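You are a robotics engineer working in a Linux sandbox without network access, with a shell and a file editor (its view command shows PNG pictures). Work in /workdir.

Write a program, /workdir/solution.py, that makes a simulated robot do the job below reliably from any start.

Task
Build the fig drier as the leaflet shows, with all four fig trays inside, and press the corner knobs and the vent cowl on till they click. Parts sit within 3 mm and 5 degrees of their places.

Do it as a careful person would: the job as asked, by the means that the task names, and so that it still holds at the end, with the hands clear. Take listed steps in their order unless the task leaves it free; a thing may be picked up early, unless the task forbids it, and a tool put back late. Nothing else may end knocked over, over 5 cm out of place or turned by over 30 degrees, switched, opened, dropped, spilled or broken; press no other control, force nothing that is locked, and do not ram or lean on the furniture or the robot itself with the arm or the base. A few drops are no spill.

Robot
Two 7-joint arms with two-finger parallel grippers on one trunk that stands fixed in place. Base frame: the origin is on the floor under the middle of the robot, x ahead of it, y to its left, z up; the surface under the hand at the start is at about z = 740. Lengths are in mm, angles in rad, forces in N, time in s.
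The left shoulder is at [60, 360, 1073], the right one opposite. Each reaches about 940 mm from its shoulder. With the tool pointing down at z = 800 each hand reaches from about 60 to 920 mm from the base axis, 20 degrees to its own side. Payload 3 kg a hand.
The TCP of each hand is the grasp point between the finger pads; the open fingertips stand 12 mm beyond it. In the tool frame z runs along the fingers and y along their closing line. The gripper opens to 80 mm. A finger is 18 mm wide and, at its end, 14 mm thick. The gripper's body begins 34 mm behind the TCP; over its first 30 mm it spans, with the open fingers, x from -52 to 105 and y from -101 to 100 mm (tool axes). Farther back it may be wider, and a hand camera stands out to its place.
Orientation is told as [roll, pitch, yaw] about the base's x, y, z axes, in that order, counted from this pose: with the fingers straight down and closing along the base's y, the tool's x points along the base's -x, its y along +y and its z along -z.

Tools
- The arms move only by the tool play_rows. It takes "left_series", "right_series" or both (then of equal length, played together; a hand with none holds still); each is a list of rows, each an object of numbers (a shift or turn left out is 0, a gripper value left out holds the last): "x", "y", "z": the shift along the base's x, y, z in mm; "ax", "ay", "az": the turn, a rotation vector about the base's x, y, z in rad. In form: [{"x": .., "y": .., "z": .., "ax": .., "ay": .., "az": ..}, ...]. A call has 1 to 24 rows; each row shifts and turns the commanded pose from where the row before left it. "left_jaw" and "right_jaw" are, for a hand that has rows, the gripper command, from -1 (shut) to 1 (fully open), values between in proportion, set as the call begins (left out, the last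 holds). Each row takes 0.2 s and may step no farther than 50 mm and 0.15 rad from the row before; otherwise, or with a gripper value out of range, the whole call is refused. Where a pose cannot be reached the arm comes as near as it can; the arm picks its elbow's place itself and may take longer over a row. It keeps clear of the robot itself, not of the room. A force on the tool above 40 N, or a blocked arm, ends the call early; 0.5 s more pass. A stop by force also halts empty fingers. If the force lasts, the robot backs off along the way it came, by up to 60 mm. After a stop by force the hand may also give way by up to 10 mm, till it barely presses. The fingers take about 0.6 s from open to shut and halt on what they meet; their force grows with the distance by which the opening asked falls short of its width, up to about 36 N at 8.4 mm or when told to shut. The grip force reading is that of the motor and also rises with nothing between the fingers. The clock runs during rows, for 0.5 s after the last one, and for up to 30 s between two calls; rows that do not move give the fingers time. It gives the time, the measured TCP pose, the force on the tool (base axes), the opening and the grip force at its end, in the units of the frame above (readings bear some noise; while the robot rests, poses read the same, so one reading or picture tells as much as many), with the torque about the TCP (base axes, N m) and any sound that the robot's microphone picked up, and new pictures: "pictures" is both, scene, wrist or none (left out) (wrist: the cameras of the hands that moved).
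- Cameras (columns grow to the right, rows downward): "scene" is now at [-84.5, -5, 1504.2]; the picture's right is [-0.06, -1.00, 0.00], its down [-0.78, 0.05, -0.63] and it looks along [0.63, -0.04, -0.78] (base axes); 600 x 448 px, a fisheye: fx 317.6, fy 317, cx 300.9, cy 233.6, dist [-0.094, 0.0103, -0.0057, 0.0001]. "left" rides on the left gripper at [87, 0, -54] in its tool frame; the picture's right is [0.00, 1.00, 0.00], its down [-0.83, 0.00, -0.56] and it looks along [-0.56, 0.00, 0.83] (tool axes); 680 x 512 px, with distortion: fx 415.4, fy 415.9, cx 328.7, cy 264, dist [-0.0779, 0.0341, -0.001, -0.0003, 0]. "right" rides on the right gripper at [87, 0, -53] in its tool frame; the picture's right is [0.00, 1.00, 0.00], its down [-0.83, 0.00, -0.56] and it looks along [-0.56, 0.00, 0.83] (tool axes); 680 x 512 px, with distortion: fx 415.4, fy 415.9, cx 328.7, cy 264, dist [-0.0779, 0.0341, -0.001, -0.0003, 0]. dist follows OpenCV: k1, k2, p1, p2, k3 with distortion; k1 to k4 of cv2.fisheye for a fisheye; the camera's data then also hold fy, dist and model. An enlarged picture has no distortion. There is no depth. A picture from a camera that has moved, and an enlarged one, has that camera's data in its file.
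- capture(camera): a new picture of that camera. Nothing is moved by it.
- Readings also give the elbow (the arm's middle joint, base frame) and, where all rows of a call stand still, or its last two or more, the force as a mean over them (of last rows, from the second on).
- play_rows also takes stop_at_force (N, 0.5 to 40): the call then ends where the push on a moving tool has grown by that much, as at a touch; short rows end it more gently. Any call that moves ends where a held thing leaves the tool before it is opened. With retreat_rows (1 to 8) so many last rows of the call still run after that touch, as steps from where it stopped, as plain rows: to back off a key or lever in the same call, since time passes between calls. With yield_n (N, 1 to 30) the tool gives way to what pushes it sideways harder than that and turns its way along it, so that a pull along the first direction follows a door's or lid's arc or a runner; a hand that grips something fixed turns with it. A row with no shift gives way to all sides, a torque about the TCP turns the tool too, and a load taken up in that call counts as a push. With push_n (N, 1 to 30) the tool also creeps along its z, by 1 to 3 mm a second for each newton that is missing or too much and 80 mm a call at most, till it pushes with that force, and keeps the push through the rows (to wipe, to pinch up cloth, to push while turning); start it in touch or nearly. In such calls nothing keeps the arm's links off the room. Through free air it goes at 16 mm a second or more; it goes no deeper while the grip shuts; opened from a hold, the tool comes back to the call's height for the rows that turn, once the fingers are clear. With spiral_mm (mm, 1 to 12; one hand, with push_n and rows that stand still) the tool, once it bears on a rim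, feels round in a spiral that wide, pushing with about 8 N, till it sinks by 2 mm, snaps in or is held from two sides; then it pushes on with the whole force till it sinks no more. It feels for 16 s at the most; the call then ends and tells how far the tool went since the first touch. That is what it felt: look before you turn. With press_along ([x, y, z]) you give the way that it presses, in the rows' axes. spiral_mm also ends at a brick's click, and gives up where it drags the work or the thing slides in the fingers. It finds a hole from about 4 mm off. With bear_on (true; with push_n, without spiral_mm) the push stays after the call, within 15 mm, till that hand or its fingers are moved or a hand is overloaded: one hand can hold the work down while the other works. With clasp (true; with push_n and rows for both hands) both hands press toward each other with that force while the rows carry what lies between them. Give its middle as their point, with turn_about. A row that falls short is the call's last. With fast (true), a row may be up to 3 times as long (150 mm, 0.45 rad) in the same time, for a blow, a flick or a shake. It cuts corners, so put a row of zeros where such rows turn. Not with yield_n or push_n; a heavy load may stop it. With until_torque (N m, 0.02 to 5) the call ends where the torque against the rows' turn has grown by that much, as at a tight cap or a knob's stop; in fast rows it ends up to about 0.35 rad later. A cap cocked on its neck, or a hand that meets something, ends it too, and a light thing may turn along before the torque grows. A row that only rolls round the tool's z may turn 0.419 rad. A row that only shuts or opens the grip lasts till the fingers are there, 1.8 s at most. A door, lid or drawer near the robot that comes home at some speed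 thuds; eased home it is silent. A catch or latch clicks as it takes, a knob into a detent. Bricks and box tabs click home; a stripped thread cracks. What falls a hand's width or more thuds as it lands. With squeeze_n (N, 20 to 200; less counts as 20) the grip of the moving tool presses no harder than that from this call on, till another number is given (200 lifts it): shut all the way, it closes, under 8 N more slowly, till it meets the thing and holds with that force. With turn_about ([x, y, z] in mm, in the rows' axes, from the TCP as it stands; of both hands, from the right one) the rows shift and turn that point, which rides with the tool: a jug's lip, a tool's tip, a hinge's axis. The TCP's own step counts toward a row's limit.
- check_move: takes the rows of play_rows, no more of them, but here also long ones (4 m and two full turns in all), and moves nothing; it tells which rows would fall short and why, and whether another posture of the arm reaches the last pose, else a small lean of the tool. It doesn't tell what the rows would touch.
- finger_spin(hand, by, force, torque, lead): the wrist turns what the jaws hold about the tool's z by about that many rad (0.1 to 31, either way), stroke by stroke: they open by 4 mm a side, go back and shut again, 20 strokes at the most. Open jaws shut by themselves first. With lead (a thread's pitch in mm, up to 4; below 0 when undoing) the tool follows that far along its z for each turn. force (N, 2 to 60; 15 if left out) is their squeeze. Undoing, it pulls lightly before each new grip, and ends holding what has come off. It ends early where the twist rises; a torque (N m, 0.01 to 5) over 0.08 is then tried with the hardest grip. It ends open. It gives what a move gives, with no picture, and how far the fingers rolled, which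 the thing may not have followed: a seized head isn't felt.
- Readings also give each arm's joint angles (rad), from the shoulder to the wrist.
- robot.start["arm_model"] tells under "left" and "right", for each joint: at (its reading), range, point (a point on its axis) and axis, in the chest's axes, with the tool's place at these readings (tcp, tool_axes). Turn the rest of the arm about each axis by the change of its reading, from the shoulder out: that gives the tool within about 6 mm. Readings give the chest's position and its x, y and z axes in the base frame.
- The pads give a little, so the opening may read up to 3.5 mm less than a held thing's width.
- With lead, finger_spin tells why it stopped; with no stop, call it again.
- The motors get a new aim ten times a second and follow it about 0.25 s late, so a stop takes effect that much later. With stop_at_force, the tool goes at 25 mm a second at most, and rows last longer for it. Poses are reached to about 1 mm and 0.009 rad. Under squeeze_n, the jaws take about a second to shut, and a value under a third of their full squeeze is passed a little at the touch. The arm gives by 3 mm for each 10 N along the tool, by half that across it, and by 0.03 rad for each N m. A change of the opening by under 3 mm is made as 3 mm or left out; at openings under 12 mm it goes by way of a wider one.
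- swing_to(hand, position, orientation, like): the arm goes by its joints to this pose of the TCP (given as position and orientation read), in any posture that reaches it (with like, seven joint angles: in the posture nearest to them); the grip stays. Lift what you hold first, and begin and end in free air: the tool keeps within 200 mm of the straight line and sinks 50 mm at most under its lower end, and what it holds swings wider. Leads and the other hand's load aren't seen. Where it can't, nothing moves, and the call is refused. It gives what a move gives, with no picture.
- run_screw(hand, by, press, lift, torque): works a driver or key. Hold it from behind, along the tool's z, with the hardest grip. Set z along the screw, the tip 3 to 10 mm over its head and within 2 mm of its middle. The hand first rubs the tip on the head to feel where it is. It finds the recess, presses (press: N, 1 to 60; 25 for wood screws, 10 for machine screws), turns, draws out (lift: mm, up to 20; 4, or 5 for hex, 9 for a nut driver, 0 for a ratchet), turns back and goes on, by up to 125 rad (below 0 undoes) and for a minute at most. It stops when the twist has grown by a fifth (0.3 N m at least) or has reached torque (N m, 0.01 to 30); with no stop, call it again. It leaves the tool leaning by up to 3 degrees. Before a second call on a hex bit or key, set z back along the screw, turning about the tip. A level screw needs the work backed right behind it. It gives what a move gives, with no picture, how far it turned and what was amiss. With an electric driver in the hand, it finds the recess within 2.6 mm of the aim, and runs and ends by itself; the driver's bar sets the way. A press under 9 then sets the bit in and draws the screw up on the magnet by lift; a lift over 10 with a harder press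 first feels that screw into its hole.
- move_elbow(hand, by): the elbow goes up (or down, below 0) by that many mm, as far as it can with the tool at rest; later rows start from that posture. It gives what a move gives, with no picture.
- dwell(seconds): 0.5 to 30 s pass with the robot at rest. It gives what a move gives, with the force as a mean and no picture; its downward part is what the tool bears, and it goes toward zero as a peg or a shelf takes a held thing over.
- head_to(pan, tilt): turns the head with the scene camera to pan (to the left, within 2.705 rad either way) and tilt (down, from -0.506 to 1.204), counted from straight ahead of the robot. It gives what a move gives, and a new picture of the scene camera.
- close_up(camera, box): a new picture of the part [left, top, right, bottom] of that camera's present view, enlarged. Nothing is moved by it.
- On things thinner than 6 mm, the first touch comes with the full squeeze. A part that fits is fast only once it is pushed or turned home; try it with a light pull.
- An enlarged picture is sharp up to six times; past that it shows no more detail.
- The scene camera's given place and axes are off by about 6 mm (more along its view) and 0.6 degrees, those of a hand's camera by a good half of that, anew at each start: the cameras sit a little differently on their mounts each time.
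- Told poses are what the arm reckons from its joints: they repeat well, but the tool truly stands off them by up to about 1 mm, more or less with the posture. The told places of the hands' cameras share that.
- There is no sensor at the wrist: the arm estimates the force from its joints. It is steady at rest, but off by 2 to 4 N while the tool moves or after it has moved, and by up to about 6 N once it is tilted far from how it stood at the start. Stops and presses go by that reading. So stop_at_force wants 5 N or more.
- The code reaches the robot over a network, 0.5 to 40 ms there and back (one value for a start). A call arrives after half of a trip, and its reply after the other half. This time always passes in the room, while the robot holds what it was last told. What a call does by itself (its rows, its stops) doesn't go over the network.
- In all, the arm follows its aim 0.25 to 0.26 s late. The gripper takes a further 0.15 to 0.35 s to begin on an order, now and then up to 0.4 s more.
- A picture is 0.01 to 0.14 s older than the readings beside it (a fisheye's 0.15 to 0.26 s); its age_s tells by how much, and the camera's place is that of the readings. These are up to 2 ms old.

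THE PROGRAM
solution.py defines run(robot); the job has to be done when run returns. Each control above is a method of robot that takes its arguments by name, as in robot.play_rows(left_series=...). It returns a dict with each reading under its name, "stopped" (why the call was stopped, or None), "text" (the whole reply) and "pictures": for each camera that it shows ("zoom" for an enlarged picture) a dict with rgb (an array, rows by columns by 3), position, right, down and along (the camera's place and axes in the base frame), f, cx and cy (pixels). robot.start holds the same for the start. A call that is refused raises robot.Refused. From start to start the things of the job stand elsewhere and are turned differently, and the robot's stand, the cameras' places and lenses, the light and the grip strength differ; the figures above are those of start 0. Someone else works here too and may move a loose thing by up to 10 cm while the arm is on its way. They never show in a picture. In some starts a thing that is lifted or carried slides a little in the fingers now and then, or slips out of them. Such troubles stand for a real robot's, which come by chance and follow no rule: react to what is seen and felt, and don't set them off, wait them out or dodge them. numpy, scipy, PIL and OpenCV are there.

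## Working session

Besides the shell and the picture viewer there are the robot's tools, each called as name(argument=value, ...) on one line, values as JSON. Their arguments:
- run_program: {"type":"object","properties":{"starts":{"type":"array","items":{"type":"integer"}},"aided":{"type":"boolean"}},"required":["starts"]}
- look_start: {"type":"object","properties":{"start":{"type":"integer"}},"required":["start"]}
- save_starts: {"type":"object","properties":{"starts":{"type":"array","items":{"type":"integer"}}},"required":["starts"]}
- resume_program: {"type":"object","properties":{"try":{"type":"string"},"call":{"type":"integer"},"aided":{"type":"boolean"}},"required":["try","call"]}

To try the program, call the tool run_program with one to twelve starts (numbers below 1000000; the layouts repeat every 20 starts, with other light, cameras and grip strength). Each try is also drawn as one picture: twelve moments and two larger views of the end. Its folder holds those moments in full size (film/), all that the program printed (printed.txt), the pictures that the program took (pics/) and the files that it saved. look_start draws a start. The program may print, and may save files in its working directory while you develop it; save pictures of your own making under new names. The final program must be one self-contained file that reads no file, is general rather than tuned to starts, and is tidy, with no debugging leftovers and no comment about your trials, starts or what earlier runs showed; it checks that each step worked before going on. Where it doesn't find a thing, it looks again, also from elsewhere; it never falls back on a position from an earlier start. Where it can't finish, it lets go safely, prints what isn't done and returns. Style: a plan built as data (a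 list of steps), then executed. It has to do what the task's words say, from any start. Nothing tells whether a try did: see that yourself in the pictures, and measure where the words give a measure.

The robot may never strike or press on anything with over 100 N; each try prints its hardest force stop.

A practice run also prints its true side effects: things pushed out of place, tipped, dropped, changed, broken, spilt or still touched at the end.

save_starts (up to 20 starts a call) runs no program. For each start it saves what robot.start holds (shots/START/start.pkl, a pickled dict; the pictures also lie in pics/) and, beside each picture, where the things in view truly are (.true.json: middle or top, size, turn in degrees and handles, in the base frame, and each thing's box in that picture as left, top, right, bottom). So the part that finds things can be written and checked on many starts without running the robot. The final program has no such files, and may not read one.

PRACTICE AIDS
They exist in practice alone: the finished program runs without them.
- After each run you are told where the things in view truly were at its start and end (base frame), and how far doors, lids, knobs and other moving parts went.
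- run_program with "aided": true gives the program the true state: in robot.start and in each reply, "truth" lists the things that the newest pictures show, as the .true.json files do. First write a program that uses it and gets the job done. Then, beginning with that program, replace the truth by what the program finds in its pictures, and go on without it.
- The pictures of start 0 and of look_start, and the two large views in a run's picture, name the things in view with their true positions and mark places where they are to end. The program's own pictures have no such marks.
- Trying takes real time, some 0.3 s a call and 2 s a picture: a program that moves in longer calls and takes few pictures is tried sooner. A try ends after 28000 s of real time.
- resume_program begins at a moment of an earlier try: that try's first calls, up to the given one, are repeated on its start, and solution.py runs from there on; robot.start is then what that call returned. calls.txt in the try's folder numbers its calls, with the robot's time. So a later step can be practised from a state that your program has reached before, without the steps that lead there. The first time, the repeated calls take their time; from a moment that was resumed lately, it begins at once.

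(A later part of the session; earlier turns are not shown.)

```bash
cd /workdir && cat src/90* dev/trace.py dev/mk.sh dev/mt.py dev/off.py
```

```text
# ---------------------------------------------------------------- the plan

TRIES = 4
PLAN = [
    ("find the parts", Builder.survey),
    ("calibrate the right hand's camera", Builder.calibrate, "right", ROOFS),
    ("calibrate the left hand's camera", Builder.calibrate, "left", TRAYS),
    ("take stock of the parts", Builder.take_stock),
    ("draw the base within reach", Builder.site_base),
    *((f"peg side frame {number} into the base", Builder.stand_in, FRAMES, seat)
      for number, seat in enumerate(FRAME_SEATS, 1)),
    ("slide the back screen down", Builder.stand_in, SCREENS, BACK_SEAT),
    *((f"slide fig tray {number} in", Builder.slide_in, seat) for number, seat in enumerate(TRAY_SEATS, 1)),
    ("slide the front screen down", Builder.stand_in, SCREENS, FRONT_SEAT),
    ("set the roof on the pegs", Builder.stand_in, ROOFS, ROOF_SEAT),
    *((f"press corner knob {number} on", Builder.press_on, KNOBS, seat) for number, seat in enumerate(KNOB_SEATS, 1)),
    ("press the vent cowl in", Builder.press_on, COWLS, COWL_SEAT),
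    ("take the hands clear", Builder.finish),
]


def carry_out(builder, name, action, *arguments):
    """Tries a step a few times; returns whether it was done."""
    for _ in range(TRIES):
        try:
            action(builder, *arguments)
            return True
        except (Setback, builder.robot.Refused) as trouble:
            print(f"{name}: {trouble}")
    return False


def run(robot):
    builder = Builder(robot)
    for number, step in enumerate(PLAN):
        if not carry_out(builder, *step):
            print("Not done: " + "; ".join(name for name, *_ in PLAN[number:]))
            return
    print("The fig drier is built.")


# ======================= development tracer (never part of the final program)
import pickle, os, sys, traceback, time as _time
np.set_printoptions(precision=2, suppress=True, linewidth=200)
_L = open('log.txt', 'w')
_S = dict(calls=0, pics=0, truth={}, last=None, builder=None)
def log(*a):
    print(_S['calls'], *a, file=_L); _L.flush()
def six(T):
    s = step_of(T); return np.r_[s[:3], np.degrees(s[3:])]
def who(n=2, k=3):
    f = sys._getframe(n); out = []
    while f and len(out) < k:
        if f.f_code.co_name not in ('play', 'move', 'call', '<lambda>', 'wrapped_', '<listcomp>', 'fit', '_fit', '<genexpr>'): out.append(f.f_code.co_name)
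        f = f.f_back
    return '<'.join(out)
class Spy:
    def __init__(s, r): s.r = r; s.start = r.start; s.Refused = r.Refused
    def __getattr__(s, name):
        def call(**k):
            r = getattr(s.r, name)(**k); _S['calls'] += 1
            if r.get('truth'): _S['last'] = r['truth']
            if name == 'play_rows':
                h = 'left' if 'left_series' in k else 'right'; rows = k[h + '_series']
                d = np.array([sum(q.get(c, 0) for q in rows) for c in 'xyz'])
                extra = [l for l in r['text'].split('\n') if l.split(':')[0] not in r or 'sound' in l.lower() or 'click' in l.lower()]
                log(who(), h[0], f"t{r['clock']}", len(rows), d, '->', r[h + '_position'], r[h + '_orientation'], 'F', r[h + '_wrist_force'], 'w', r[h + '_width'], ('STOP ' + r['stopped'][:110]) if r['stopped'] else '', extra or '')
            return r
        return call
def draw(sights, poses, tag):
    ims = []
    for (view, shape, blockers), pose in zip(sights, poses):
        im = np.ascontiguousarray(np.asarray(view.picture['rgb'], np.uint8)[..., ::-1]); t = Trace(view, shape, pose, blockers, 0.6)
        if len(t.pixels) == 0 and len(sights) > 1: continue
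        for p, a in zip(t.pixels, t.agreement()): cv2.circle(im, tuple(np.round(p * 8).astype(int)), 9, (0, 255, 0) if a > .3 else (255, 0, 255), -1, cv2.LINE_AA, 3)
        ims.append(im[::-1, ::-1] if im.shape[1] == 680 else im)
    if ims: cv2.imwrite(f"o{_S['calls']:04d}_{tag}.jpg", ims[0], [cv2.IMWRITE_JPEG_QUALITY, 85])
_adjust, _fit0 = adjust, fit
def name_of(shape): return next((k for k, v in globals().items() if v is shape and k.isupper()), 'DRIER')
def near_truth(shape, pose):
    n = {'BASE': 'drier base', 'DRIER': 'drier base', 'ROOF': 'drier roof', 'TRAY': 'fig tray', 'KNOB': 'corner knob', 'COWL': 'vent cowl', 'FRAME': 'side frame', 'SCREEN': 'fly screen'}.get(name_of(shape))
    T = [t for t in _S['last'] or [] if t['name'] == n]
    if not T: return ''
    c = moved(pose, (6.5, 0, 0)) if n == 'side frame' else pose[:3, 3]
    t = min(T, key=lambda t: np.linalg.norm(c - (*t['centre'][:2], t['foot_top_z'][0])))
    return f"true {t['centre'][:2]} z{t['foot_top_z'][0]} yaw{t['yaw']} tilt{t['tilt']}"
def _fit(views, shape, guess, spread, blockers=(), reaches=COARSE, starts=(None,)):
    pose, q = _fit0(views, shape, guess, spread, blockers, reaches, starts)
    w = who(1, 2)
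    if 'survey' not in w or q > 9:
        log('  fit', w, name_of(shape), f'q={q:.2f}', six(pose), 'd', six(inverse(guess) @ pose), near_truth(shape, pose))
        if len(views) == 1 and 'calibrate' not in w: draw([(views[0], shape, blockers)], [pose], name_of(shape))
    return pose, q
def adjust_(sights, place, spread, reaches=COARSE, start=None):
    u, q = _adjust(sights, place, spread, reaches, start)
    if sys._getframe(1).f_code.co_name not in ('fit', '<listcomp>'):
        log('  adjust', who(1, 2), name_of(sights[0][1]), f'q={q:.2f}', np.r_[u[:3], np.degrees(u[3:])], six(place(u)[0]), near_truth(sights[0][1], place(u)[0]))
        draw(sights, place(u), 'held_' + name_of(sights[0][1]))
    return u, q
fit, adjust = _fit, adjust_
_KINDS = {k.name: k for k in (*ON_TABLE, FRAMES, SCREENS)}
def plain(x, memo):
    if isinstance(x, Kind): return ('kind', x.name)
    if isinstance(x, Part): return ('part', id(x), {k: plain(v, memo) for k, v in vars(x).items()})
    if isinstance(x, list): return [plain(v, memo) for v in x]
    return x
def live(x, memo):
    if isinstance(x, tuple) and x and isinstance(x[0], str) and x[0] == 'kind': return _KINDS[x[1]]
    if isinstance(x, tuple) and x and isinstance(x[0], str) and x[0] == 'part': return memo.setdefault(x[1], Part(**{k: live(v, memo) for k, v in x[2].items()}))
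    if isinstance(x, list): return [live(v, memo) for v in x]
    return x
def dump(b, number):
    st = dict(number=number, calls=_S['calls'], b={k: plain(v, {}) for k, v in vars(b).items() if k not in ('robot', 'left', 'right')})
    for h in ('left', 'right'):
        a = getattr(b, h); st[h] = {k: plain(v, {}) for k, v in vars(a).items() if k not in ('robot', 'reply', 'lens')}; st[h + 'pic'] = a.lens.picture; st[h + 'reply'] = {k: v for k, v in a.reply.items() if k != 'pictures'}
    pickle.dump(st, open(f'state{number:02d}.pkl', 'wb'))
def restore(robot, path):
    st = pickle.load(open(path, 'rb')); memo = {}
    robot.start = {**st['leftreply'], 'pictures': {h: st[h + 'pic'] for h in ('left', 'right')}}
    b = Builder(robot); vars(b).update({k: live(v, memo) for k, v in st['b'].items()})
    for h in ('left', 'right'): vars(getattr(b, h)).update({k: live(v, memo) for k, v in st[h].items()})
    _S['calls'] = st['calls']; return b, st['number']
_print = print
def print(*a, **k):
    _print(*a, **k)
    if 'file' not in k: log('!!!', *a)
def run(robot):
    robot = Spy(robot); t0 = _time.time()
    builder, first = restore(robot, RESUME) if RESUME else (Builder(robot), 0)
    try:
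        for number, step in list(enumerate(PLAN))[first:]:
            dump(builder, number); log('=====', number, step[0], f'{_time.time() - t0:.0f}s')
            if number >= STOP: break
            ok = carry_out(builder, *step)
            if number in (0, 3):
                for p in builder.parts: log('   part', p.kind.name, six(p.pose)[[0, 1, 2, 5]], near_truth(p.kind.shape, p.pose))
                log('   mounts', six(builder.left.mount_error), six(builder.right.mount_error), six(builder.head_error))
            if not ok:
                print('FAILED at', number, step[0]); break
        else: print('built')
    except Exception:
        print(traceback.format_exc()[-900:])
#!/bin/bash
# usage: mk.sh [stop step] [state file]   |  mk.sh final
cd /workdir
if [ "$1" = final ]; then cat src/*.py > solution.py; else
( cat src/*.py dev/trace.py; echo "STOP = ${1:-99}"; if [ -n "$2" ]; then echo "RESUME = '/workdir/$2'"; else echo "RESUME = None"; fi ) > solution.py; fi
python3 -m py_compile solution.py && rm -rf __pycache__
import sys,glob,cv2,numpy as np
# mt.py run cols scale n1 n2 ... (overlay numbers, or pN for raw picture N, or fN for film frame)
run=glob.glob('/workdir/runs/'+sys.argv[1]+'*')[0];cols=int(sys.argv[2]);sc=float(sys.argv[3]);ims=[]
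for a in sys.argv[4:]:
    fs=sorted(glob.glob(f'{run}/pics/{int(a[1:]):03d}_*.png') if a[0]=='p' else glob.glob(f'{run}/film/{int(a[1:]):02d}*.png') if a[0]=='f' else glob.glob(f'{run}/o{int(a):04d}_*.jpg'))
    for f in fs:
        im=cv2.imread(f)
        if a[0]=='p' and im.shape[1]==680: im=im[::-1,::-1]
        im=cv2.resize(im,(680,512)).copy();cv2.putText(im,f.split('/')[-1],(4,16),0,.55,(255,255,0),2);ims.append(im)
while len(ims)%cols: ims.append(0*ims[0])
cv2.imwrite('/workdir/pics/m.png',cv2.resize(np.vstack([np.hstack(ims[i:i+cols]) for i in range(0,len(ims),cols)]),None,fx=sc,fy=sc,interpolation=cv2.INTER_AREA))
import glob,json,sys
for f in sorted(glob.glob('/workdir/src/*.py')): exec(compile(open(f).read(),f,'exec'))
np.set_printoptions(precision=2,suppress=True,linewidth=170)
def load(path):
    path=path[:-4] if path.endswith('.png') else path
    p=json.load(open(path+'.json')); p['rgb']=cv2.imread(path+'.png')[...,::-1].copy()
    for k in ('position','right','down','along'): p[k]=np.array(p[k],float)
    return p
def overlay(view,items,flip=True):
    im=np.clip(view.image,0,255).astype(np.uint8)[...,::-1].copy()
    for it in items:
        t=Trace(view,it[0],it[1],it[2] if len(it)>2 else (),0.6)
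        for p,a in zip(t.pixels,t.agreement()): cv2.circle(im,tuple(np.round(p*8).astype(int)),9,(0,255,0) if a>.3 else (255,0,255),-1,cv2.LINE_AA,3)
    return cv2.resize(im[::-1,::-1] if flip else im,(680,512))
def save(ims,path='/workdir/pics/m.png',cols=2,sc=1):
    ims=list(ims)
    while len(ims)%cols: ims.append(0*ims[0])
    cv2.imwrite(path,cv2.resize(np.vstack([np.hstack(ims[i:i+cols]) for i in range(0,len(ims),cols)]),None,fx=sc,fy=sc,interpolation=cv2.INTER_AREA))
def six(T): return np.r_[T[:3,3],np.degrees(Rotation.from_matrix(T[:3,:3]).as_rotvec())]
```

View /workdir/start0/pics/000_scene.png

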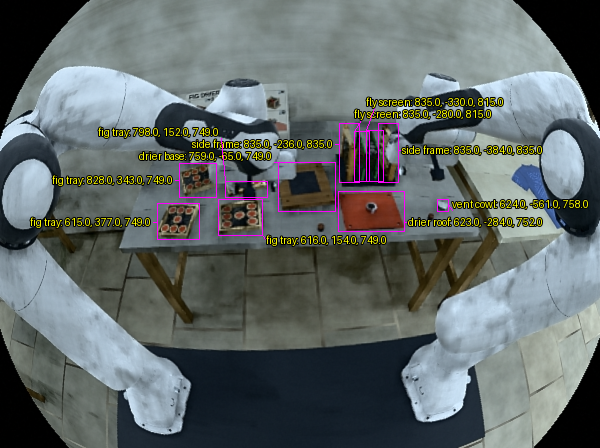

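```bash
cd /workdir && grep -n "=====" runs/009_start0/log.txt; sed -n '/===== 5/,/===== 6/p' runs/009_start0/log.txt | cut -c1-230; ls runs/009_start0 | head -80; cat runs/010_start0/printed.txt | head -60
```

```text
1:0 ===== 0 find the parts 0s
20:6 ===== 1 calibrate the right hand's camera 22s
41:20 ===== 2 calibrate the left hand's camera 53s
63:35 ===== 3 take stock of the parts 84s
89:42 ===== 4 draw the base within reach 118s
143:94 ===== 5 peg side frame 1 into the base 215s
179:128 ===== 6 peg side frame 2 into the base 259s
215:162 ===== 7 slide the back screen down 307s
94 ===== 5 peg side frame 1 into the base 215s
95 go<travel<visit r t170.7 11 [ 157.12 -320.07   -0.23] -> [774.4, -384.1, 975.7] [-0.004, 0.003, -0.002] F [-0.7, -0.9, 1.1] w 79.7  
96   fit sight<visit FRAME q=0.72 [ 834.72 -389.24  761.8    -0.09   -0.     89.96] d [-5.02 -1.03  0.45 -0.06  0.06  0.29] true [835.0, -384.0] z748.0 yaw-90.0 tilt0
97 set_jaws<pick<take r t172.7 2 [0. 0. 0.] -> [774.3, -383.9, 975.6] [-0.004, 0.003, -0.002] F [-0.7, -1.0, 1.1] w 39.7  
98 go<pick<take r t173.9 3 [ 30.28  -5.18 -42.83] -> [803.6, -389.0, 932.6] [0.0, 0.0, -0.002] F [-0.9, 0.8, 3.5] w 39.7  
99   fit sight<pick FRAME q=0.78 [ 834.79 -389.07  762.04   -0.1    -0.03   89.91] d [ 0.17 -0.07  0.24 -0.02 -0.01 -0.06] true [835.0, -384.0] z748.0 yaw-90.0 tilt0
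100 go<settle<pick r t174.8 1 [  1.     0.09 -12.6 ] -> [805.1, -389.3, 920.1] [0.0, -0.001, -0.002] F [-0.6, 1.1, 2.9] w 39.7  
101 go<settle<pick r t175.5 1 [-0.5   0.39 -0.1 ] -> [804.9, -389.2, 920.0] [0.0, 0.0, -0.002] F [-0.6, 1.1, 3.0] w 39.7  
102 go<settle<pick r t176.4 1 [-0.3   0.29 -0.  ] -> [803.9, -387.9, 919.8] [0.0, 0.0, -0.002] F [-2.3, -0.5, -0.3] w 39.7  
103 go<settle<pick r t177.1 1 [ 0.7  -1.01  0.2 ] -> [805.1, -389.0, 920.1] [0.0, 0.0, -0.002] F [-1.4, 0.7, 3.7] w 39.7  
104 feel<pick<take r t178.6 5 [ -0.5    0.09 -22.1 ] -> [804.7, -388.7, 897.8] [0.0, -0.009, -0.002] F [-1.3, 1.4, 1.9] w 39.7  
105 go<settle<pick r t179.3 1 [-0.1  -0.21  0.2 ] -> [804.5, -389.6, 898.5] [0.0, 0.002, -0.002] F [-1.4, 1.0, 0.7] w 39.7  
106 go<settle<pick r t180.2 1 [ 0.1   0.69 -0.5 ] -> [804.7, -388.8, 897.7] [0.0, 0.0, -0.002] F [-0.9, 0.4, 1.6] w 39.7  
107 go<settle<pick r t180.9 1 [-0.1  -0.11  0.3 ] -> [804.6, -388.6, 898.7] [0.0, 0.0, -0.002] F [-1.5, 1.7, 1.2] w 39.7  
108 go<settle<pick r t181.6 1 [-0.   -0.31 -0.7 ] -> [804.5, -388.7, 897.7] [-0.009, -0.008, -0.002] F [-2.5, -0.4, 0.9] w 39.7  
109 set_jaws<pick<take r t182.9 2 [0. 0. 0.] -> [804.5, -389.6, 897.8] [-0.009, -0.008, -0.002] F [-1.3, 0.7, 1.2] w 15.7  
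110 go<pick<take r t184.1 3 [ 0.  0. 30.] -> [804.1, -388.7, 927.0] [-0.009, -0.007, -0.002] F [0.4, 0.2, -1.1] w 15.7  
111   adjust adjust_<sight_load FRAME q=0.92 [ 0.43  0.66 -0.05  0.31  0.57 -0.03] [ 834.12 -388.6   790.86   -0.02    0.3    89.85] true [834.0, -383.0] z777.0 yaw-90.0 tilt0
112 go<travel<line_up r t188.9 21 [-37.08 304.44  18.46] -> [766.7, -84.4, 946.1] [-0.003, -0.007, 1.681] F [-1.7, 1.3, 0.9] w 15.7  
113   adjust adjust_<sight_load FRAME q=0.89 [ 0.75 -0.67  0.49 -0.05 -0.15  0.12] [ 763.03  -53.5   810.54   -0.13   -0.04 -173.6 ] true [757.0, -55.0] z797.0 yaw6.0 tilt0
114   fit sight_drier<line_up DRIER q=0.94 [679.61 -63.53 740.08   0.02  -0.14   6.35] d [ 0.07 -0.17  0.66  0.01 -0.14  0.  ] true [680.0, -65.0] z740.0 yaw6.0 tilt0
115 go<travel<line_up r t189.8 1 [ -0.58  -0.91 -30.28] -> [766.1, -85.3, 916.8] [-0.009, -0.012, 1.681] F [-0.3, 0.9, 0.4] w 15.7  
116   adjust adjust_<sight_load FRAME q=0.88 [ 0.25  0.13 -0.27  0.05 -0.02 -0.07] [ 762.92  -53.35  781.14    0.29    0.45 -173.67] true [756.0, -55.0] z767.0 yaw6.0 tilt0
117   fit sight_drier<line_up DRIER q=0.94 [679.41 -63.76 739.89   0.04  -0.14   6.36] d [-0.22 -0.21 -0.19  0.02 -0.01  0.02] true [680.0, -65.0] z740.0 yaw6.0 tilt0
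118 go<lower_in<stand_in r t190.6 1 [ 0.03 -0.52 -4.9 ] -> [766.3, -86.7, 910.9] [-0.007, -0.011, 1.681] F [-1.4, 0.2, 0.2] w 15.7  
119 go<settle<lower_in r t191.3 1 [-0.17  0.88 -1.  ] -> [766.3, -85.4, 910.0] [-0.006, 0.0, 1.681] F [-1.2, -0.4, 0.0] w 15.7  
120 go<settle<lower_in r t192.1 1 [-0.17 -0.42 -0.1 ] -> [766.3, -85.2, 910.6] [-0.007, -0.007, 1.681] F [-2.9, 0.5, 1.2] w 15.7  
121 go<settle<lower_in r t192.8 1 [-0.17 -0.62 -0.7 ] -> [765.4, -86.7, 909.6] [-0.007, -0.007, 1.681] F [-2.9, 1.0, 1.0] w 15.7  
122 go<settle<lower_in r t193.5 1 [0.73 0.88 0.3 ] -> [766.2, -85.6, 909.7] [-0.006, -0.007, 1.681] F [-1.8, 0.2, -0.6] w 15.7  
123 feel<lower_in<stand_in r t195.2 6 [-0.07 -0.22 -8.8 ] -> [766.3, -85.3, 900.2] [-0.011, -0.011, 1.688] F [-0.2, 0.1, 1.2] w 15.7  
124 feel<stand_in<carry_out r t196.1 2 [-0.17 -0.52 -7.3 ] -> [766.2, -86.0, 893.6] [-0.01, -0.009, 1.679] F [-1.4, 1.1, 3.0] w 15.7  
125 set_jaws<let_go<release r t197.4 2 [0. 0. 0.] -> [766.0, -86.1, 893.3] [-0.01, -0.009, 1.679] F [0.7, -1.1, 2.5] w 39.7  
126 go<release<stand_in r t198.7 3 [ 0.  0. 30.] -> [766.1, -86.3, 923.7] [-0.01, -0.009, 1.679] F [-2.2, 1.4, 1.3] w 39.7  
127 go<travel<confirm r t199.6 2 [ 1.64 -5.22 64.39] -> [766.9, -91.0, 986.9] [0.0, -0.002, 1.681] F [-1.8, 1.8, 1.5] w 39.7  
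128   fit sight_drier<confirm DRIER q=0.84 [679.48 -63.52 739.75   0.05   0.07   6.25] d [ 0.1   0.24 -0.14  0.02  0.21 -0.11] true [680.0, -65.0] z740.0 yaw6.0 tilt0
128   fit confirm<stand_in FRAME q=0.86 [ 763.17  -54.39  757.71   -0.09    0.11 -173.89] d [-0.16  0.02  0.06 -0.02  0.01 -0.14] true [757.0, -56.0] z744.0 yaw6.0 tilt0
128 ===== 6 peg side frame 2 into the base 259s
calls.txt
film
film.png
log.txt
o0008_ROOF.jpg
o0023_TRAY.jpg
o0042_KNOB.jpg
o0044_BASE.jpg
o0046_KNOB.jpg
o0049_KNOB.jpg
o0052_BASE.jpg
o0054_KNOB.jpg
o0056_BASE.jpg
o0058_KNOB.jpg
o0061_KNOB.jpg
o0073_held_KNOB.jpg
o0075_held_KNOB.jpg
o0084_BASE.jpg
o0087_BASE.jpg
o0094_BASE.jpg
o0096_FRAME.jpg
o0099_FRAME.jpg
o0111_held_FRAME.jpg
o0113_held_FRAME.jpg
o0114_DRIER.jpg
o0116_held_FRAME.jpg
o0117_DRIER.jpg
o0128_DRIER.jpg
o0128_FRAME.jpg
o0130_FRAME.jpg
o0133_FRAME.jpg
o0145_held_FRAME.jpg
o0147_held_FRAME.jpg
o0148_DRIER.jpg
o0150_held_FRAME.jpg
o0151_DRIER.jpg
o0162_DRIER.jpg
o0162_FRAME.jpg
o0164_SCREEN.jpg
o0167_SCREEN.jpg
o0179_held_SCREEN.jpg
o0181_held_SCREEN.jpg
o0182_DRIER.jpg
o0184_held_SCREEN.jpg
o0185_DRIER.jpg
o0199_held_SCREEN.jpg
o0200_DRIER.jpg
o0214_held_SCREEN.jpg
o0215_DRIER.jpg
o0229_held_SCREEN.jpg
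o0230_DRIER.jpg
pics
printed.txt
solution.py
state00.pkl
state01.pkl
state02.pkl
state03.pkl
state04.pkl
state05.pkl
state06.pkl
state07.pkl
```

```bash
cd /workdir && sed -n '/===== 7/,$p' runs/009_start0/log.txt | cut -c1-230 | head -70; cat solution.py | tail -40; ls pics
```

```text
162 ===== 7 slide the back screen down 307s
163 go<travel<visit r t235.4 15 [ 172.93 -168.17  -13.63] -> [774.8, -277.4, 975.5] [0.0, 0.002, -0.009] F [-0.6, 1.8, 0.5] w 39.7  
164   fit sight<visit SCREEN q=0.73 [ 833.5  -279.22  745.07    0.06    0.1    89.74] d [-0.51  0.82  0.72  0.1   0.03  0.07] true [835.0, -280.0] z745.0 yaw0.0 tilt0
165 set_jaws<pick<take r t237.0 2 [0. 0. 0.] -> [774.8, -277.4, 975.7] [0.0, 0.0, -0.007] F [-0.7, 2.0, 0.5] w 27.8  
166 go<pick<take r t238.3 3 [ 33.95  -1.64 -55.58] -> [808.4, -279.4, 920.3] [0.0, 0.002, 0.002] F [-1.5, 1.2, 1.8] w 27.8  
167   fit sight<pick SCREEN q=0.64 [ 834.06 -279.27  744.92    0.05    0.08   89.96] d [-0.04 -0.56 -0.16 -0.02 -0.    0.22] true [835.0, -280.0] z745.0 yaw0.0 tilt0
168 go<settle<pick r t239.1 1 [  0.86   0.21 -13.35] -> [809.8, -278.3, 907.6] [0.0, 0.0, -0.007] F [-2.3, -0.7, 1.6] w 27.8  
169 go<settle<pick r t239.8 1 [-0.54 -0.89 -0.65] -> [808.8, -280.3, 906.8] [0.0, 0.0, 0.002] F [-1.7, 0.8, 2.9] w 27.8  
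170 go<settle<pick r t240.6 1 [0.46 1.11 0.15] -> [810.0, -278.8, 906.3] [0.0, 0.0, 0.002] F [-2.9, 2.4, 3.1] w 27.8  
171 go<settle<pick r t241.3 1 [-0.74 -0.39  0.65] -> [809.0, -278.7, 907.8] [0.0, 0.0, 0.002] F [-0.9, 1.3, 2.2] w 27.8  
172 feel<pick<take r t242.8 5 [  0.26  -0.49 -22.85] -> [809.5, -280.2, 883.5] [0.0, 0.009, -0.007] F [-0.4, -0.4, 2.5] w 27.8  
173 go<settle<pick r t243.5 1 [-0.24  1.01  1.45] -> [809.4, -278.9, 886.4] [0.0, -0.002, 0.003] F [-0.3, -1.3, 2.5] w 27.8  
174 go<settle<pick r t244.2 1 [-0.14 -0.29 -1.45] -> [809.6, -279.0, 884.7] [0.0, 0.0, 0.002] F [-0.6, -1.3, 0.6] w 27.8  
175 go<settle<pick r t244.9 1 [-0.34 -0.19  0.25] -> [808.5, -278.9, 884.6] [0.0, 0.0, -0.007] F [-0.9, -0.6, 2.2] w 27.8  
176 go<settle<pick r t245.7 1 [ 0.76 -0.29  0.35] -> [809.4, -280.2, 884.7] [0.0, 0.009, 0.002] F [-1.6, 1.4, 0.4] w 27.8  
177 set_jaws<pick<take r t247.0 2 [0. 0. 0.] -> [809.5, -280.1, 884.7] [0.002, 0.009, 0.002] F [-1.6, 1.4, 0.5] w 7.0  
178 go<pick<take r t248.1 3 [ 0.  0. 30.] -> [809.1, -280.0, 914.8] [0.0, 0.009, 0.002] F [0.0, 2.3, 0.2] w 7.0  
179   adjust adjust_<sight_load SCREEN q=0.85 [ 0.48  1.23  1.34  0.02 -0.23  0.13] [ 833.9  -278.62  776.01    0.23    0.21   90.25] true [835.0, -280.0] z775.0 yaw0.0 tilt0
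180 go<travel<line_up r t251.2 12 [-147.24  144.82  161.23] -> [662.9, -135.5, 1075.9] [0.0, -0.002, 0.103] F [-1.6, -0.3, 1.2] w 6.7  
181   adjust adjust_<sight_load SCREEN q=0.87 [ 0.16  0.01 -4.74  0.11  2.49  0.02] [ 683.07 -131.81  931.64    1.72    1.7    96.05] true [686.0, -133.0] z931.0 yaw6.0 tilt2
182   fit sight_drier<line_up DRIER q=0.72 [679.94 -63.29 740.12   0.1   -0.15   6.23] d [ 0.52  0.5   0.33 -0.03 -0.2   0.01] true [680.0, -65.0] z740.0 yaw7.0 tilt0
183 go<travel<line_up r t252.2 1 [ -2.02   0.9  -24.86] -> [660.2, -133.4, 1051.2] [-0.003, -0.042, 0.112] F [0.9, 0.4, 2.6] w 6.7  
184   adjust adjust_<sight_load SCREEN q=0.82 [ 1.64 -0.38 -2.2  -0.15  1.75 -0.16] [ 683.56 -130.41  905.01    1.04    1.48   96.39] true [687.0, -131.0] z909.0 yaw6.0 tilt1
185   fit sight_drier<line_up DRIER q=0.70 [679.77 -63.6  739.89   0.07  -0.13   6.24] d [-0.21 -0.29 -0.23 -0.03  0.02  0.02] true [680.0, -65.0] z740.0 yaw7.0 tilt0
186 go<lower_in<stand_in r t253.2 1 [-0.85 -0.96 -2.27] -> [660.1, -135.3, 1049.1] [0.002, -0.068, 0.101] F [1.0, 1.3, 1.9] w 6.7  
187 go<settle<lower_in r t253.9 1 [-0.75  0.94 -2.17] -> [658.7, -134.3, 1046.7] [0.002, -0.075, 0.11] F [-1.8, 2.5, 1.9] w 6.7  
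188 go<settle<lower_in r t254.6 1 [ 0.65 -0.06  0.23] -> [660.2, -134.1, 1046.9] [0.002, -0.075, 0.11] F [-1.7, 1.1, 1.4] w 6.7  
189 go<settle<lower_in r t255.3 1 [-0.85 -0.26  0.03] -> [658.5, -133.9, 1046.6] [0.002, -0.067, 0.11] F [-1.3, 0.4, 1.4] w 6.7  
190 go<settle<lower_in r t256.1 1 [ 0.85 -0.46  0.33] -> [659.7, -135.1, 1047.5] [0.002, -0.075, 0.11] F [-2.1, 1.2, 2.8] w 6.7  
191 feel<lower_in<stand_in r t258.0 7 [-0.35  0.74 -9.57] -> [658.9, -134.2, 1037.4] [0.002, -0.077, 0.11] F [-1.3, 1.9, 2.3] w 6.7  
192 feel<stand_in<carry_out r t260.1 24 [  0.32  -0.12 -95.04] -> [657.9, -134.2, 1016.5] [-0.005, -0.075, 0.11] F [-2.4, 0.5, 3.3] w 6.7 STOP stopped in row 8 (right hand): the force on the tool changed by as much as was asked; t
193 feel<stand_in<carry_out r t265.4 24 [  1.24  -0.14 -94.09] -> [661.2, -132.6, 928.1] [-0.003, -0.086, 0.113] F [-5.0, 0.0, 10.2] w 7.0  
194 feel<stand_in<carry_out r t266.7 4 [  0.21  -0.02 -15.68] -> [663.2, -132.3, 926.2] [0.002, -0.108, 0.115] F [-3.6, 2.8, 7.1] w 7.0 STOP stopped in row 4 (right hand): the force on the tool changed by as much as was asked; the
195 feel<stand_in<carry_out r t268.0 5 [ -3.85  -2.06 -19.47] -> [663.9, -132.1, 925.4] [0.003, -0.12, 0.115] F [-1.9, 1.8, 4.4] w 7.0 STOP stopped in row 4 (right hand): the force on the tool changed by as much as was asked; the 
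196 feel<stand_in<carry_out r t269.1 5 [ -4.55  -2.26 -18.67] -> [664.3, -132.6, 925.6] [0.009, -0.108, 0.117] F [-1.2, 1.1, 4.8] w 7.0 STOP stopped in row 3 (right hand): the force on the tool changed by as much as was asked; the
197 go<stand_in<carry_out r t272.3 13 [ -4.95  -1.76 127.33] -> [658.8, -133.2, 1051.2] [-0.002, -0.058, 0.101] F [0.3, 2.6, 0.6] w 7.0  
197 !!! slide the back screen down: the fly screen jams
198 go<travel<line_up r t273.0 1 [ 0.22 -1.37  1.72] -> [659.4, -134.4, 1053.0] [-0.003, -0.075, 0.114] F [-1.0, -0.4, 1.9] w 7.0  
199   adjust adjust_<sight_load SCREEN q=0.37 [ 2.01 -0.63 -3.38  0.36  0.85  0.78] [ 687.57 -130.29  904.05    0.52    0.37   97.32] true [725.0, -127.0] z915.0 yaw7.0 tilt46
200   fit sight_drier<line_up DRIER q=0.23 [681.44 -62.01 737.3    0.1   -0.35   5.65] d [ 1.82  1.4  -2.59  0.02 -0.22 -0.59] true [703.0, -74.0] z740.0 yaw15.0 tilt0
201 go<lower_in<stand_in r t273.9 1 [-2.09  2.17 -3.61] -> [657.3, -132.8, 1049.9] [-0.005, -0.091, 0.085] F [0.8, 1.0, 0.0] w 7.0  
202 go<settle<lower_in r t274.7 1 [ 0.01  0.57 -2.51] -> [657.1, -132.0, 1047.0] [-0.005, -0.091, 0.087] F [0.8, 1.3, 0.7] w 7.0  
203 go<settle<lower_in r t275.4 1 [ 0.21 -0.23  0.39] -> [657.2, -132.1, 1048.1] [0.003, -0.091, 0.085] F [0.2, 1.8, 0.6] w 7.0  
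204 go<settle<lower_in r t276.1 1 [ 0.11 -0.13 -0.71] -> [657.5, -132.3, 1046.9] [-0.005, -0.089, 0.077] F [-1.4, -1.0, 1.5] w 7.0  
205 go<settle<lower_in r t276.8 1 [-0.19  0.07  0.49] -> [657.3, -132.2, 1047.6] [-0.005, -0.089, 0.086] F [-2.2, 1.2, 3.1] w 7.0  
206 feel<lower_in<stand_in r t278.7 7 [ 0.01 -0.03 -9.21] -> [657.3, -132.1, 1037.9] [-0.005, -0.089, 0.086] F [-1.3, 0.2, 1.9] w 7.0  
207 feel<stand_in<carry_out r t284.1 24 [  0.01  -0.1  -95.06] -> [658.0, -132.7, 944.7] [-0.003, -0.098, 0.08] F [2.6, 1.4, 7.5] w 7.0  
208 feel<stand_in<carry_out r t285.9 9 [  0.    -0.04 -35.65] -> [657.5, -131.1, 930.2] [-0.003, -0.157, 0.086] F [-2.7, 1.4, 3.2] w 7.0 STOP stopped in row 7 (right hand): the force on the tool changed by as much as was asked; th
209 feel<stand_in<carry_out r t287.2 6 [ -0.19  -1.13 -23.01] -> [658.8, -131.2, 930.1] [0.004, -0.169, 0.082] F [-4.4, 0.1, 5.4] w 7.0 STOP stopped in row 4 (right hand): the force on the tool changed by as much as was asked; the
210 feel<stand_in<carry_out r t288.6 6 [ -1.49  -1.03 -22.91] -> [660.5, -130.7, 929.0] [0.0, -0.175, 0.08] F [-3.7, 1.5, 6.0] w 7.0 STOP stopped in row 4 (right hand): the force on the tool changed by as much as was asked; the co
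211 feel<stand_in<carry_out r t289.9 6 [ -3.19  -1.53 -21.81] -> [661.0, -130.4, 927.9] [0.0, -0.178, 0.079] F [-4.5, 1.6, 7.5] w 7.0 STOP stopped in row 4 (right hand): the force on the tool changed by as much as was asked; the c
212 go<stand_in<carry_out r t293.0 13 [ -3.69  -1.83 125.49] -> [657.2, -131.3, 1052.2] [-0.003, -0.079, 0.086] F [-1.1, 1.7, 0.3] w 7.0  
212 !!! slide the back screen down: the fly screen jams
213 go<travel<line_up r t293.7 1 [-0.79 -1.24  1.19] -> [656.8, -133.0, 1053.8] [-0.003, -0.091, 0.086] F [-1.4, 1.6, 1.0] w 7.0  
214   adjust adjust_<sight_load SCREEN q=0.31 [ 0.73  0.32 -2.26 -1.13  0.31 -0.58] [ 687.81 -132.29  902.99   -0.83    0.69   95.03] true [724.0, -128.0] z917.0 yaw5.0 tilt47
215   fit sight_drier<line_up DRIER q=0.27 [681.59 -61.21 737.33   0.17  -0.45   5.52] d [ 0.24  0.78  0.02  0.07 -0.1  -0.13] true [703.0, -74.0] z740.0 yaw15.0 tilt0
216 go<lower_in<stand_in r t294.7 1 [-0.68  0.95 -2.35] -> [655.8, -132.4, 1051.6] [0.012, -0.099, 0.093] F [-0.9, 1.4, 0.5] w 7.0  
217 go<settle<lower_in r t295.4 1 [ 0.32  0.35 -2.15] -> [655.8, -131.1, 1049.3] [0.021, -0.099, 0.093] F [-1.2, -1.8, 2.7] w 7.0  
218 go<settle<lower_in r t296.1 1 [ 0.32 -0.95  0.15] -> [656.8, -132.3, 1049.1] [0.012, -0.098, 0.092] F [-1.2, 0.6, 2.8] w 7.0  
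219 go<settle<lower_in r t296.9 1 [-0.68  0.25  0.35] -> [656.2, -132.1, 1049.5] [0.021, -0.098, 0.092] F [-0.8, 1.6, 1.7] w 7.0  
220 go<settle<lower_in r t297.6 1 [-0.08  0.05 -0.05] -> [656.2, -132.1, 1049.5] [0.012, -0.096, 0.092] F [-1.0, 2.5, 2.0] w 7.0  
221 feel<lower_in<stand_in r t299.5 7 [-0.08  0.05 -9.05] -> [656.3, -132.3, 1040.2] [0.021, -0.096, 0.093] F [1.0, 0.4, 3.9] w 7.0  
222 feel<stand_in<carry_out r t304.8 24 [ -0.13   0.18 -95.24] -> [656.7, -131.6, 947.4] [0.014, -0.113, 0.092] F [-0.6, 1.8, 8.1] w 7.0  
223 feel<stand_in<carry_out r t306.5 9 [ -0.05   0.07 -35.71] -> [658.5, -130.9, 937.9] [0.019, -0.173, 0.084] F [-2.4, 0.3, 0.8] w 7.0 STOP stopped in row 6 (right hand): the force on the tool changed by as much as was asked; the
224 feel<stand_in<carry_out r t308.1 8 [ -2.38  -1.15 -28.65] -> [657.7, -130.3, 930.4] [0.012, -0.176, 0.084] F [-3.9, -0.8, 3.9] w 7.0 STOP stopped in row 5 (right hand): the force on the tool changed by as much as was asked; th
225 feel<stand_in<carry_out r t309.3 6 [ -1.58  -1.75 -21.15] -> [658.4, -130.7, 929.7] [0.018, -0.176, 0.087] F [-1.8, 1.4, 5.6] w 7.0 STOP stopped in row 4 (right hand): the force on the tool changed by as much as was asked; the
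226 feel<stand_in<carry_out r t310.6 6 [ -2.28  -1.35 -20.45] -> [658.8, -129.7, 929.1] [0.014, -0.175, 0.082] F [-2.5, 0.7, 4.4] w 7.0 STOP stopped in row 4 (right hand): the force on the tool changed by as much as was asked; the
227 go<stand_in<carry_out r t313.8 13 [ -2.68  -2.35 126.35] -> [656.4, -132.3, 1053.7] [0.016, -0.089, 0.1] F [-0.6, 0.4, 0.5] w 7.0  
227 !!! slide the back screen down: the fly screen jams
228 go<travel<line_up r t314.5 1 [-1.42 -0.26  1.74] -> [655.3, -132.5, 1054.8] [0.014, -0.096, 0.089] F [-2.5, 2.5, 1.1] w 7.0  
    def zoom(s,c,X,size):
        p=dict(s.pic[c])
        if c!='scene':
            t,R=s.pose(c); p['position']=t+R@[87,0,-54]; p['right']=R@[0,1,0]; p['down']=R@[-.828,0,-.561]; p['along']=R@[-.561,0,.828]
        u,v=proj(p,X)[0]; h=size/2*p['f']/((np.array(X)-p['position'])@p['along'])
        a=1.33 if c!='scene' else 1
        r=s.call('close_up',camera=c,box=[int(u-h*a),int(v-h),int(u+h*a),int(v+h)])
        print(s.n,'zoom',c,X,r and r['text']); return r and r['pictures']['zoom']
    def view(s,h,X,dist,o,sizes=(),swing=False,off=0.0):
        R=Rm(o); al=R@[-.561,0,.828]; dn=R@[-.828,0,-.561]
        al=al*np.cos(off)-dn*np.sin(off)
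        p=np.array(X,float)-al*dist-R@[87,0,-54]
        if swing: s.sw(h,p,o)
        else: s.go(h,p,o)
        for z in sizes: s.zoom(h,X,z)
def run(robot):
    f=open('log.txt','w')
    d=D(robot); d.show=lambda *a:None
    d.sw('left',[330,620,1050],[0,0,0])
    d.go('right',[640,-100,1040],[0,0,0.1])
    p0=np.array(d.last['right_position']);o0=np.array(d.last['right_orientation']);q0=np.array(d.last['right_joint angles'])
    c=np.zeros(6)
    def st(tag,rows,**k):
        r=robot.play_rows(right_series=[dict(zip(['x','y','z','ax','ay','az'],map(float,list(x)+[0]*(6-len(x))))) for x in rows],**k)
        for x in rows: c[:len(x)]+=x
        e=np.r_[np.array(r['right_position'])-p0-c[:3],1000*(np.array(r['right_orientation'])-o0-c[3:])]
        print(tag,'err',*[f'{v:5.1f}' for v in e],'q',*[f'{v:4.0f}' for v in 1000*(np.array(r['right_joint angles'])-q0)],'F',r['right_wrist_force'],r['right_moment'],file=f)
    for s in (1,-1):
        for i in range(5): st(f'x{s:+}',[[s*.3]])
    for s in (1,-1):
        for i in range(4): st(f'y{s:+}',[[0,s*.3]])
    for s in (1,-1):
        for i in range(4): st(f'p{s:+}',[[0,0,0,0,s*.002]])
    for i in range(3): st('still',[[0]]*5)
    for i in range(3):
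        st('up',[[0,0,2]]*2); st('dn',[[0,0,-2]]*2)
    for i in range(6): st('d1',[[0,0,-1]])
    for i in range(3):
        st('out',[[2,2,4]]); st('in',[[-2,-2,-2]]); st('dn',[[0,0,-2]])
    for i in range(4): st('d20',[[0,0,-4]]*5)
m.png
m2.png
m3.png
```

```bash
cd /workdir && cat runs/010_start0/log.txt | cut -c1-150; python3 dev/mt.py 009 2 0.8 179 181 184 185
```

```text
x+1 err   1.0   0.8   0.1   0.0   0.0   0.0 q    0    4    0   -7    0    3    1 F [-1.2, 0.0, 1.2] [-0.06, -0.03, -0.11]
x+1 err   0.5   0.8   0.0   0.0   0.0   2.0 q    0    4    0   -7    0    2    1 F [-1.4, 0.0, 1.3] [-0.04, -0.04, -0.11]
x+1 err   0.2   0.8   0.0   0.0   0.0   2.0 q    0    4    0   -7    0    2    1 F [-1.3, 0.0, 1.3] [-0.04, -0.05, -0.11]
x+1 err  -0.1   0.8   0.0   0.0   0.0   0.0 q    0    4    0   -7    0    2    1 F [-1.3, 0.0, 1.3] [-0.04, -0.05, -0.11]
x+1 err   0.7   0.7   0.1   0.0   0.0   0.0 q    0    7    0  -11   -2    3    1 F [-1.0, -0.4, 0.8] [-0.01, 0.0, -0.1]
x-1 err   1.0   0.7   0.2   0.0   0.0   2.0 q    0    7    0  -11   -2    3    1 F [-1.1, -0.4, 0.8] [0.0, 0.0, -0.11]
x-1 err   0.4   1.1   0.2   0.0   0.0   2.0 q    0    6    0   -7    0    2    1 F [0.1, -0.7, 0.9] [0.06, 0.08, -0.07]
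x-1 err   0.8   0.9  -0.1   0.0   0.0   2.0 q    0    6    0   -9    0    2    1 F [-0.2, -1.0, 0.8] [0.1, 0.05, -0.06]
x-1 err   0.2   0.6  -0.2   0.0   0.0   0.0 q    0    2    0   -4    0    2    1 F [-0.7, 0.1, 2.8] [-0.03, -0.07, -0.03]
x-1 err   0.5   0.6  -0.1   0.0   0.0   0.0 q    0    2    0   -4    0    2    1 F [-0.8, 0.1, 2.8] [-0.02, -0.08, -0.04]
y+1 err   0.5   0.3  -0.2   0.0   0.0   2.0 q    0    2    0   -4    0    2    1 F [-0.8, 0.1, 2.8] [-0.02, -0.08, -0.04]
y+1 err   0.5  -0.0  -0.1   0.0   0.0   2.0 q    0    2    0   -4    0    2    1 F [-0.8, 0.0, 2.8] [-0.02, -0.08, -0.04]
y+1 err   0.5  -0.3  -0.1   0.0   0.0   0.0 q    0    2    0   -4    0    2    1 F [-0.8, 0.0, 2.8] [-0.02, -0.07, -0.03]
y+1 err   0.5   0.4  -0.2   0.0   0.0   2.0 q    2    4    0   -7    0    2    3 F [-1.8, -0.1, 2.4] [-0.03, -0.17, 0.04]
y-1 err   0.4   0.7  -0.2   0.0   0.0   2.0 q    2    4    0   -7    0    2    3 F [-1.8, -0.1, 2.4] [-0.02, -0.18, 0.05]
y-1 err   0.6   0.1  -0.3   0.0   0.0   2.0 q    0    2    0   -4    0    2    1 F [-1.1, -0.8, 2.8] [0.06, -0.11, 0.0]
y-1 err   0.6   0.5  -0.2   0.0   0.0   2.0 q    0    2    0   -4    0    2    1 F [-1.1, -0.9, 2.8] [0.07, -0.13, 0.0]
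y-1 err   0.6   0.8  -0.2   0.0   0.0   2.0 q    0    2    0   -4    0    2    1 F [-1.1, -0.9, 2.8] [0.07, -0.12, -0.01]
p+1 err   0.6   0.8  -0.2   0.0  -2.0   2.0 q    0    2    0   -4    0    2    1 F [-1.1, -0.9, 2.8] [0.07, -0.11, -0.01]
p+1 err   0.6   0.8  -0.2   0.0  -4.0   2.0 q    0    2    0   -4    0    2    1 F [-1.1, -0.9, 2.8] [0.07, -0.13, 0.0]
p+1 err   0.7   0.8  -0.2   1.0   3.0   2.0 q    0    7    0  -13    3   12   -2 F [-0.4, 2.5, 2.0] [-0.35, 0.02, -0.02]
p+1 err   0.7   0.8  -0.2   1.0   1.0   2.0 q    0    7    0  -13    3   12   -2 F [-0.4, 2.5, 2.0] [-0.35, 0.02, -0.03]
p-1 err   0.7   0.8  -0.2   1.0   3.0   2.0 q    0    7    0  -13    3   12   -2 F [-0.4, 2.5, 1.9] [-0.35, 0.03, -0.02]
p-1 err   0.7   0.8  -0.2   1.0   5.0   2.0 q    0    7    0  -13    3   12   -2 F [-0.4, 2.5, 1.9] [-0.35, 0.02, -0.01]
p-1 err   0.6   0.8  -0.2   0.0  -2.0   2.0 q    0    2    0   -4    0    2    1 F [-0.4, 1.7, 2.7] [-0.23, 0.04, -0.01]
p-1 err   0.6   0.8  -0.2   0.0   0.0   2.0 q    0    2    0   -4    0    2    1 F [-0.6, 1.7, 2.7] [-0.23, 0.02, -0.01]
still err   0.5   0.8  -0.2   0.0   0.0   2.0 q    0    2    0   -4    0    2    1 F [-0.6, 1.6, 2.7] [-0.23, 0.02, -0.02]
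still err   0.6   0.8  -0.2   0.0   0.0   2.0 q    0    2    0   -4    0    2    1 F [-0.6, 1.7, 2.7] [-0.25, 0.03, -0.03]
still err   0.6   0.8  -0.2   0.0   0.0   2.0 q    0    2    0   -4    0    2    1 F [-0.6, 1.7, 2.7] [-0.24, 0.03, -0.01]
up err   0.8   0.7  -0.5   0.0   0.0   2.0 q    0    0    0   -9    0    9    1 F [-0.3, 2.0, 2.7] [-0.3, 0.0, 0.0]
dn err   0.5   0.8  -0.1   0.0   0.0   2.0 q    0    2    0   -4    0    2    1 F [0.4, 0.3, 3.6] [-0.22, 0.11, 0.1]
up err   0.7   0.8  -0.7   0.0   0.0   2.0 q    0    0    0   -9    0    9    1 F [-1.7, 1.8, 1.7] [-0.34, -0.06, 0.07]
dn err   0.6  -0.1  -0.3   0.0   0.0   2.0 q    0    2    0   -2    0    0    0 F [0.0, 0.1, 1.1] [-0.2, 0.24, 0.0]
up err   0.6   0.4  -0.4   0.0   0.0   2.0 q    0   -1    0   -9    2    9    0 F [-1.8, 2.5, 2.3] [-0.27, -0.15, 0.01]
dn err   0.6   0.5  -0.1   0.0   0.0   2.0 q    0    2    0   -4    0    2    1 F [-0.8, 2.4, 3.4] [-0.39, -0.03, 0.09]
d1 err   0.8   0.5   0.0   0.0   0.0   2.0 q    0    4    0   -2    0   -2    1 F [-0.1, 1.2, 4.0] [-0.28, -0.03, 0.08]
d1 err   0.4   0.5  -0.1   0.0   0.0   2.0 q    0    4    0    0    0   -4    1 F [0.3, 0.9, 4.5] [-0.23, 0.01, 0.0]
d1 err   0.4   0.7  -0.2   0.0   0.0   2.0 q    0    6    0    1    0   -5    1 F [0.3, 0.0, 3.0] [-0.04, 0.06, -0.01]
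d1 err   0.5   0.3  -0.5   0.0   0.0   2.0 q    2    6    0    1   -2   -9    1 F [0.8, -0.5, 3.0] [0.02, 0.07, 0.04]
d1 err   0.6   0.3  -0.3   0.0   0.0   2.0 q    2    7    0    3   -2  -11    1 F [0.0, -0.3, 1.8] [0.04, -0.03, 0.0]
d1 err   0.4   0.5  -0.5   0.0   0.0   2.0 q    2    7   -2    5   -2  -14    1 F [0.2, -0.8, 2.2] [0.06, 0.05, 0.0]
out err   0.6   0.2  -0.5   0.0   0.0   2.0 q    3   13    0  -13   -2    0    3 F [-1.4, 1.7, 1.9] [-0.14, -0.19, 0.04]
in err   0.6  -0.1  -0.4   0.0   0.0   2.0 q    0    6   -2    3    0   -9    1 F [-1.1, 2.3, 2.2] [-0.26, -0.01, 0.23]
dn err   0.6  -0.1  -0.6   0.0   0.0   2.0 q    0    7   -2    5   -2  -14    1 F [-2.4, 3.0, 3.1] [-0.39, -0.15, 0.11]
out err   0.1   0.4  -0.3   0.0   0.0   2.0 q    3   11    0  -11   -2    0    3 F [-1.4, 1.1, 1.5] [-0.19, -0.11, -0.08]
in err   1.0   0.6  -0.4   0.0   0.0   2.0 q    2    7   -2    1   -2   -9    1 F [-0.7, 1.3, 1.3] [-0.21, 0.02, 0.04]
dn err   0.4   0.5   0.1   0.0   0.0   2.0 q    2    7   -2    5   -2  -12    1 F [-2.3, 1.3, 1.8] [-0.17, -0.17, 0.11]
out err   0.5   0.7  -0.4   0.0   0.0   2.0 q    3   13    0  -13   -2    0    5 F [-2.7, 0.1, 2.1] [0.06, -0.19, -0.08]
in err   0.3   0.6  -0.2   0.0   0.0   2.0 q    2    6   -2    3   -2   -9    1 F [-0.7, 1.3, 1.7] [-0.15, -0.09, -0.06]
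dn err   0.5   0.7  -1.0   0.0   0.0   2.0 q    2    9   -2    5   -2  -14    3 F [-3.1, 1.5, 1.4] [-0.23, -0.35, 0.0]
d20 err   0.7  -0.1  -0.7   0.0   0.0   2.0 q    2   27   -4   31   -7  -58    5 F [0.2, 0.2, 2.3] [-0.05, 0.06, 0.13]
d20 err   0.9   0.1  -0.4   0.0   0.0   0.0 q    5   49   -7   50  -14 -100    8 F [-0.7, 2.0, 2.2] [-0.29, -0.01, 0.05]
d20 err   0.3  -0.1  -0.1   0.0   0.0   2.0 q    7   74  -11   71  -21 -143   13 F [0.1, 0.3, 0.9] [-0.14, -0.02, 0.14]
d20 err   1.2   0.1  -0.2   0.0   0.0   0.0 q    9  102  -14   85  -28 -185   17 F [-1.1, 1.6, 1.5] [-0.21, -0.06, 0.11]
```

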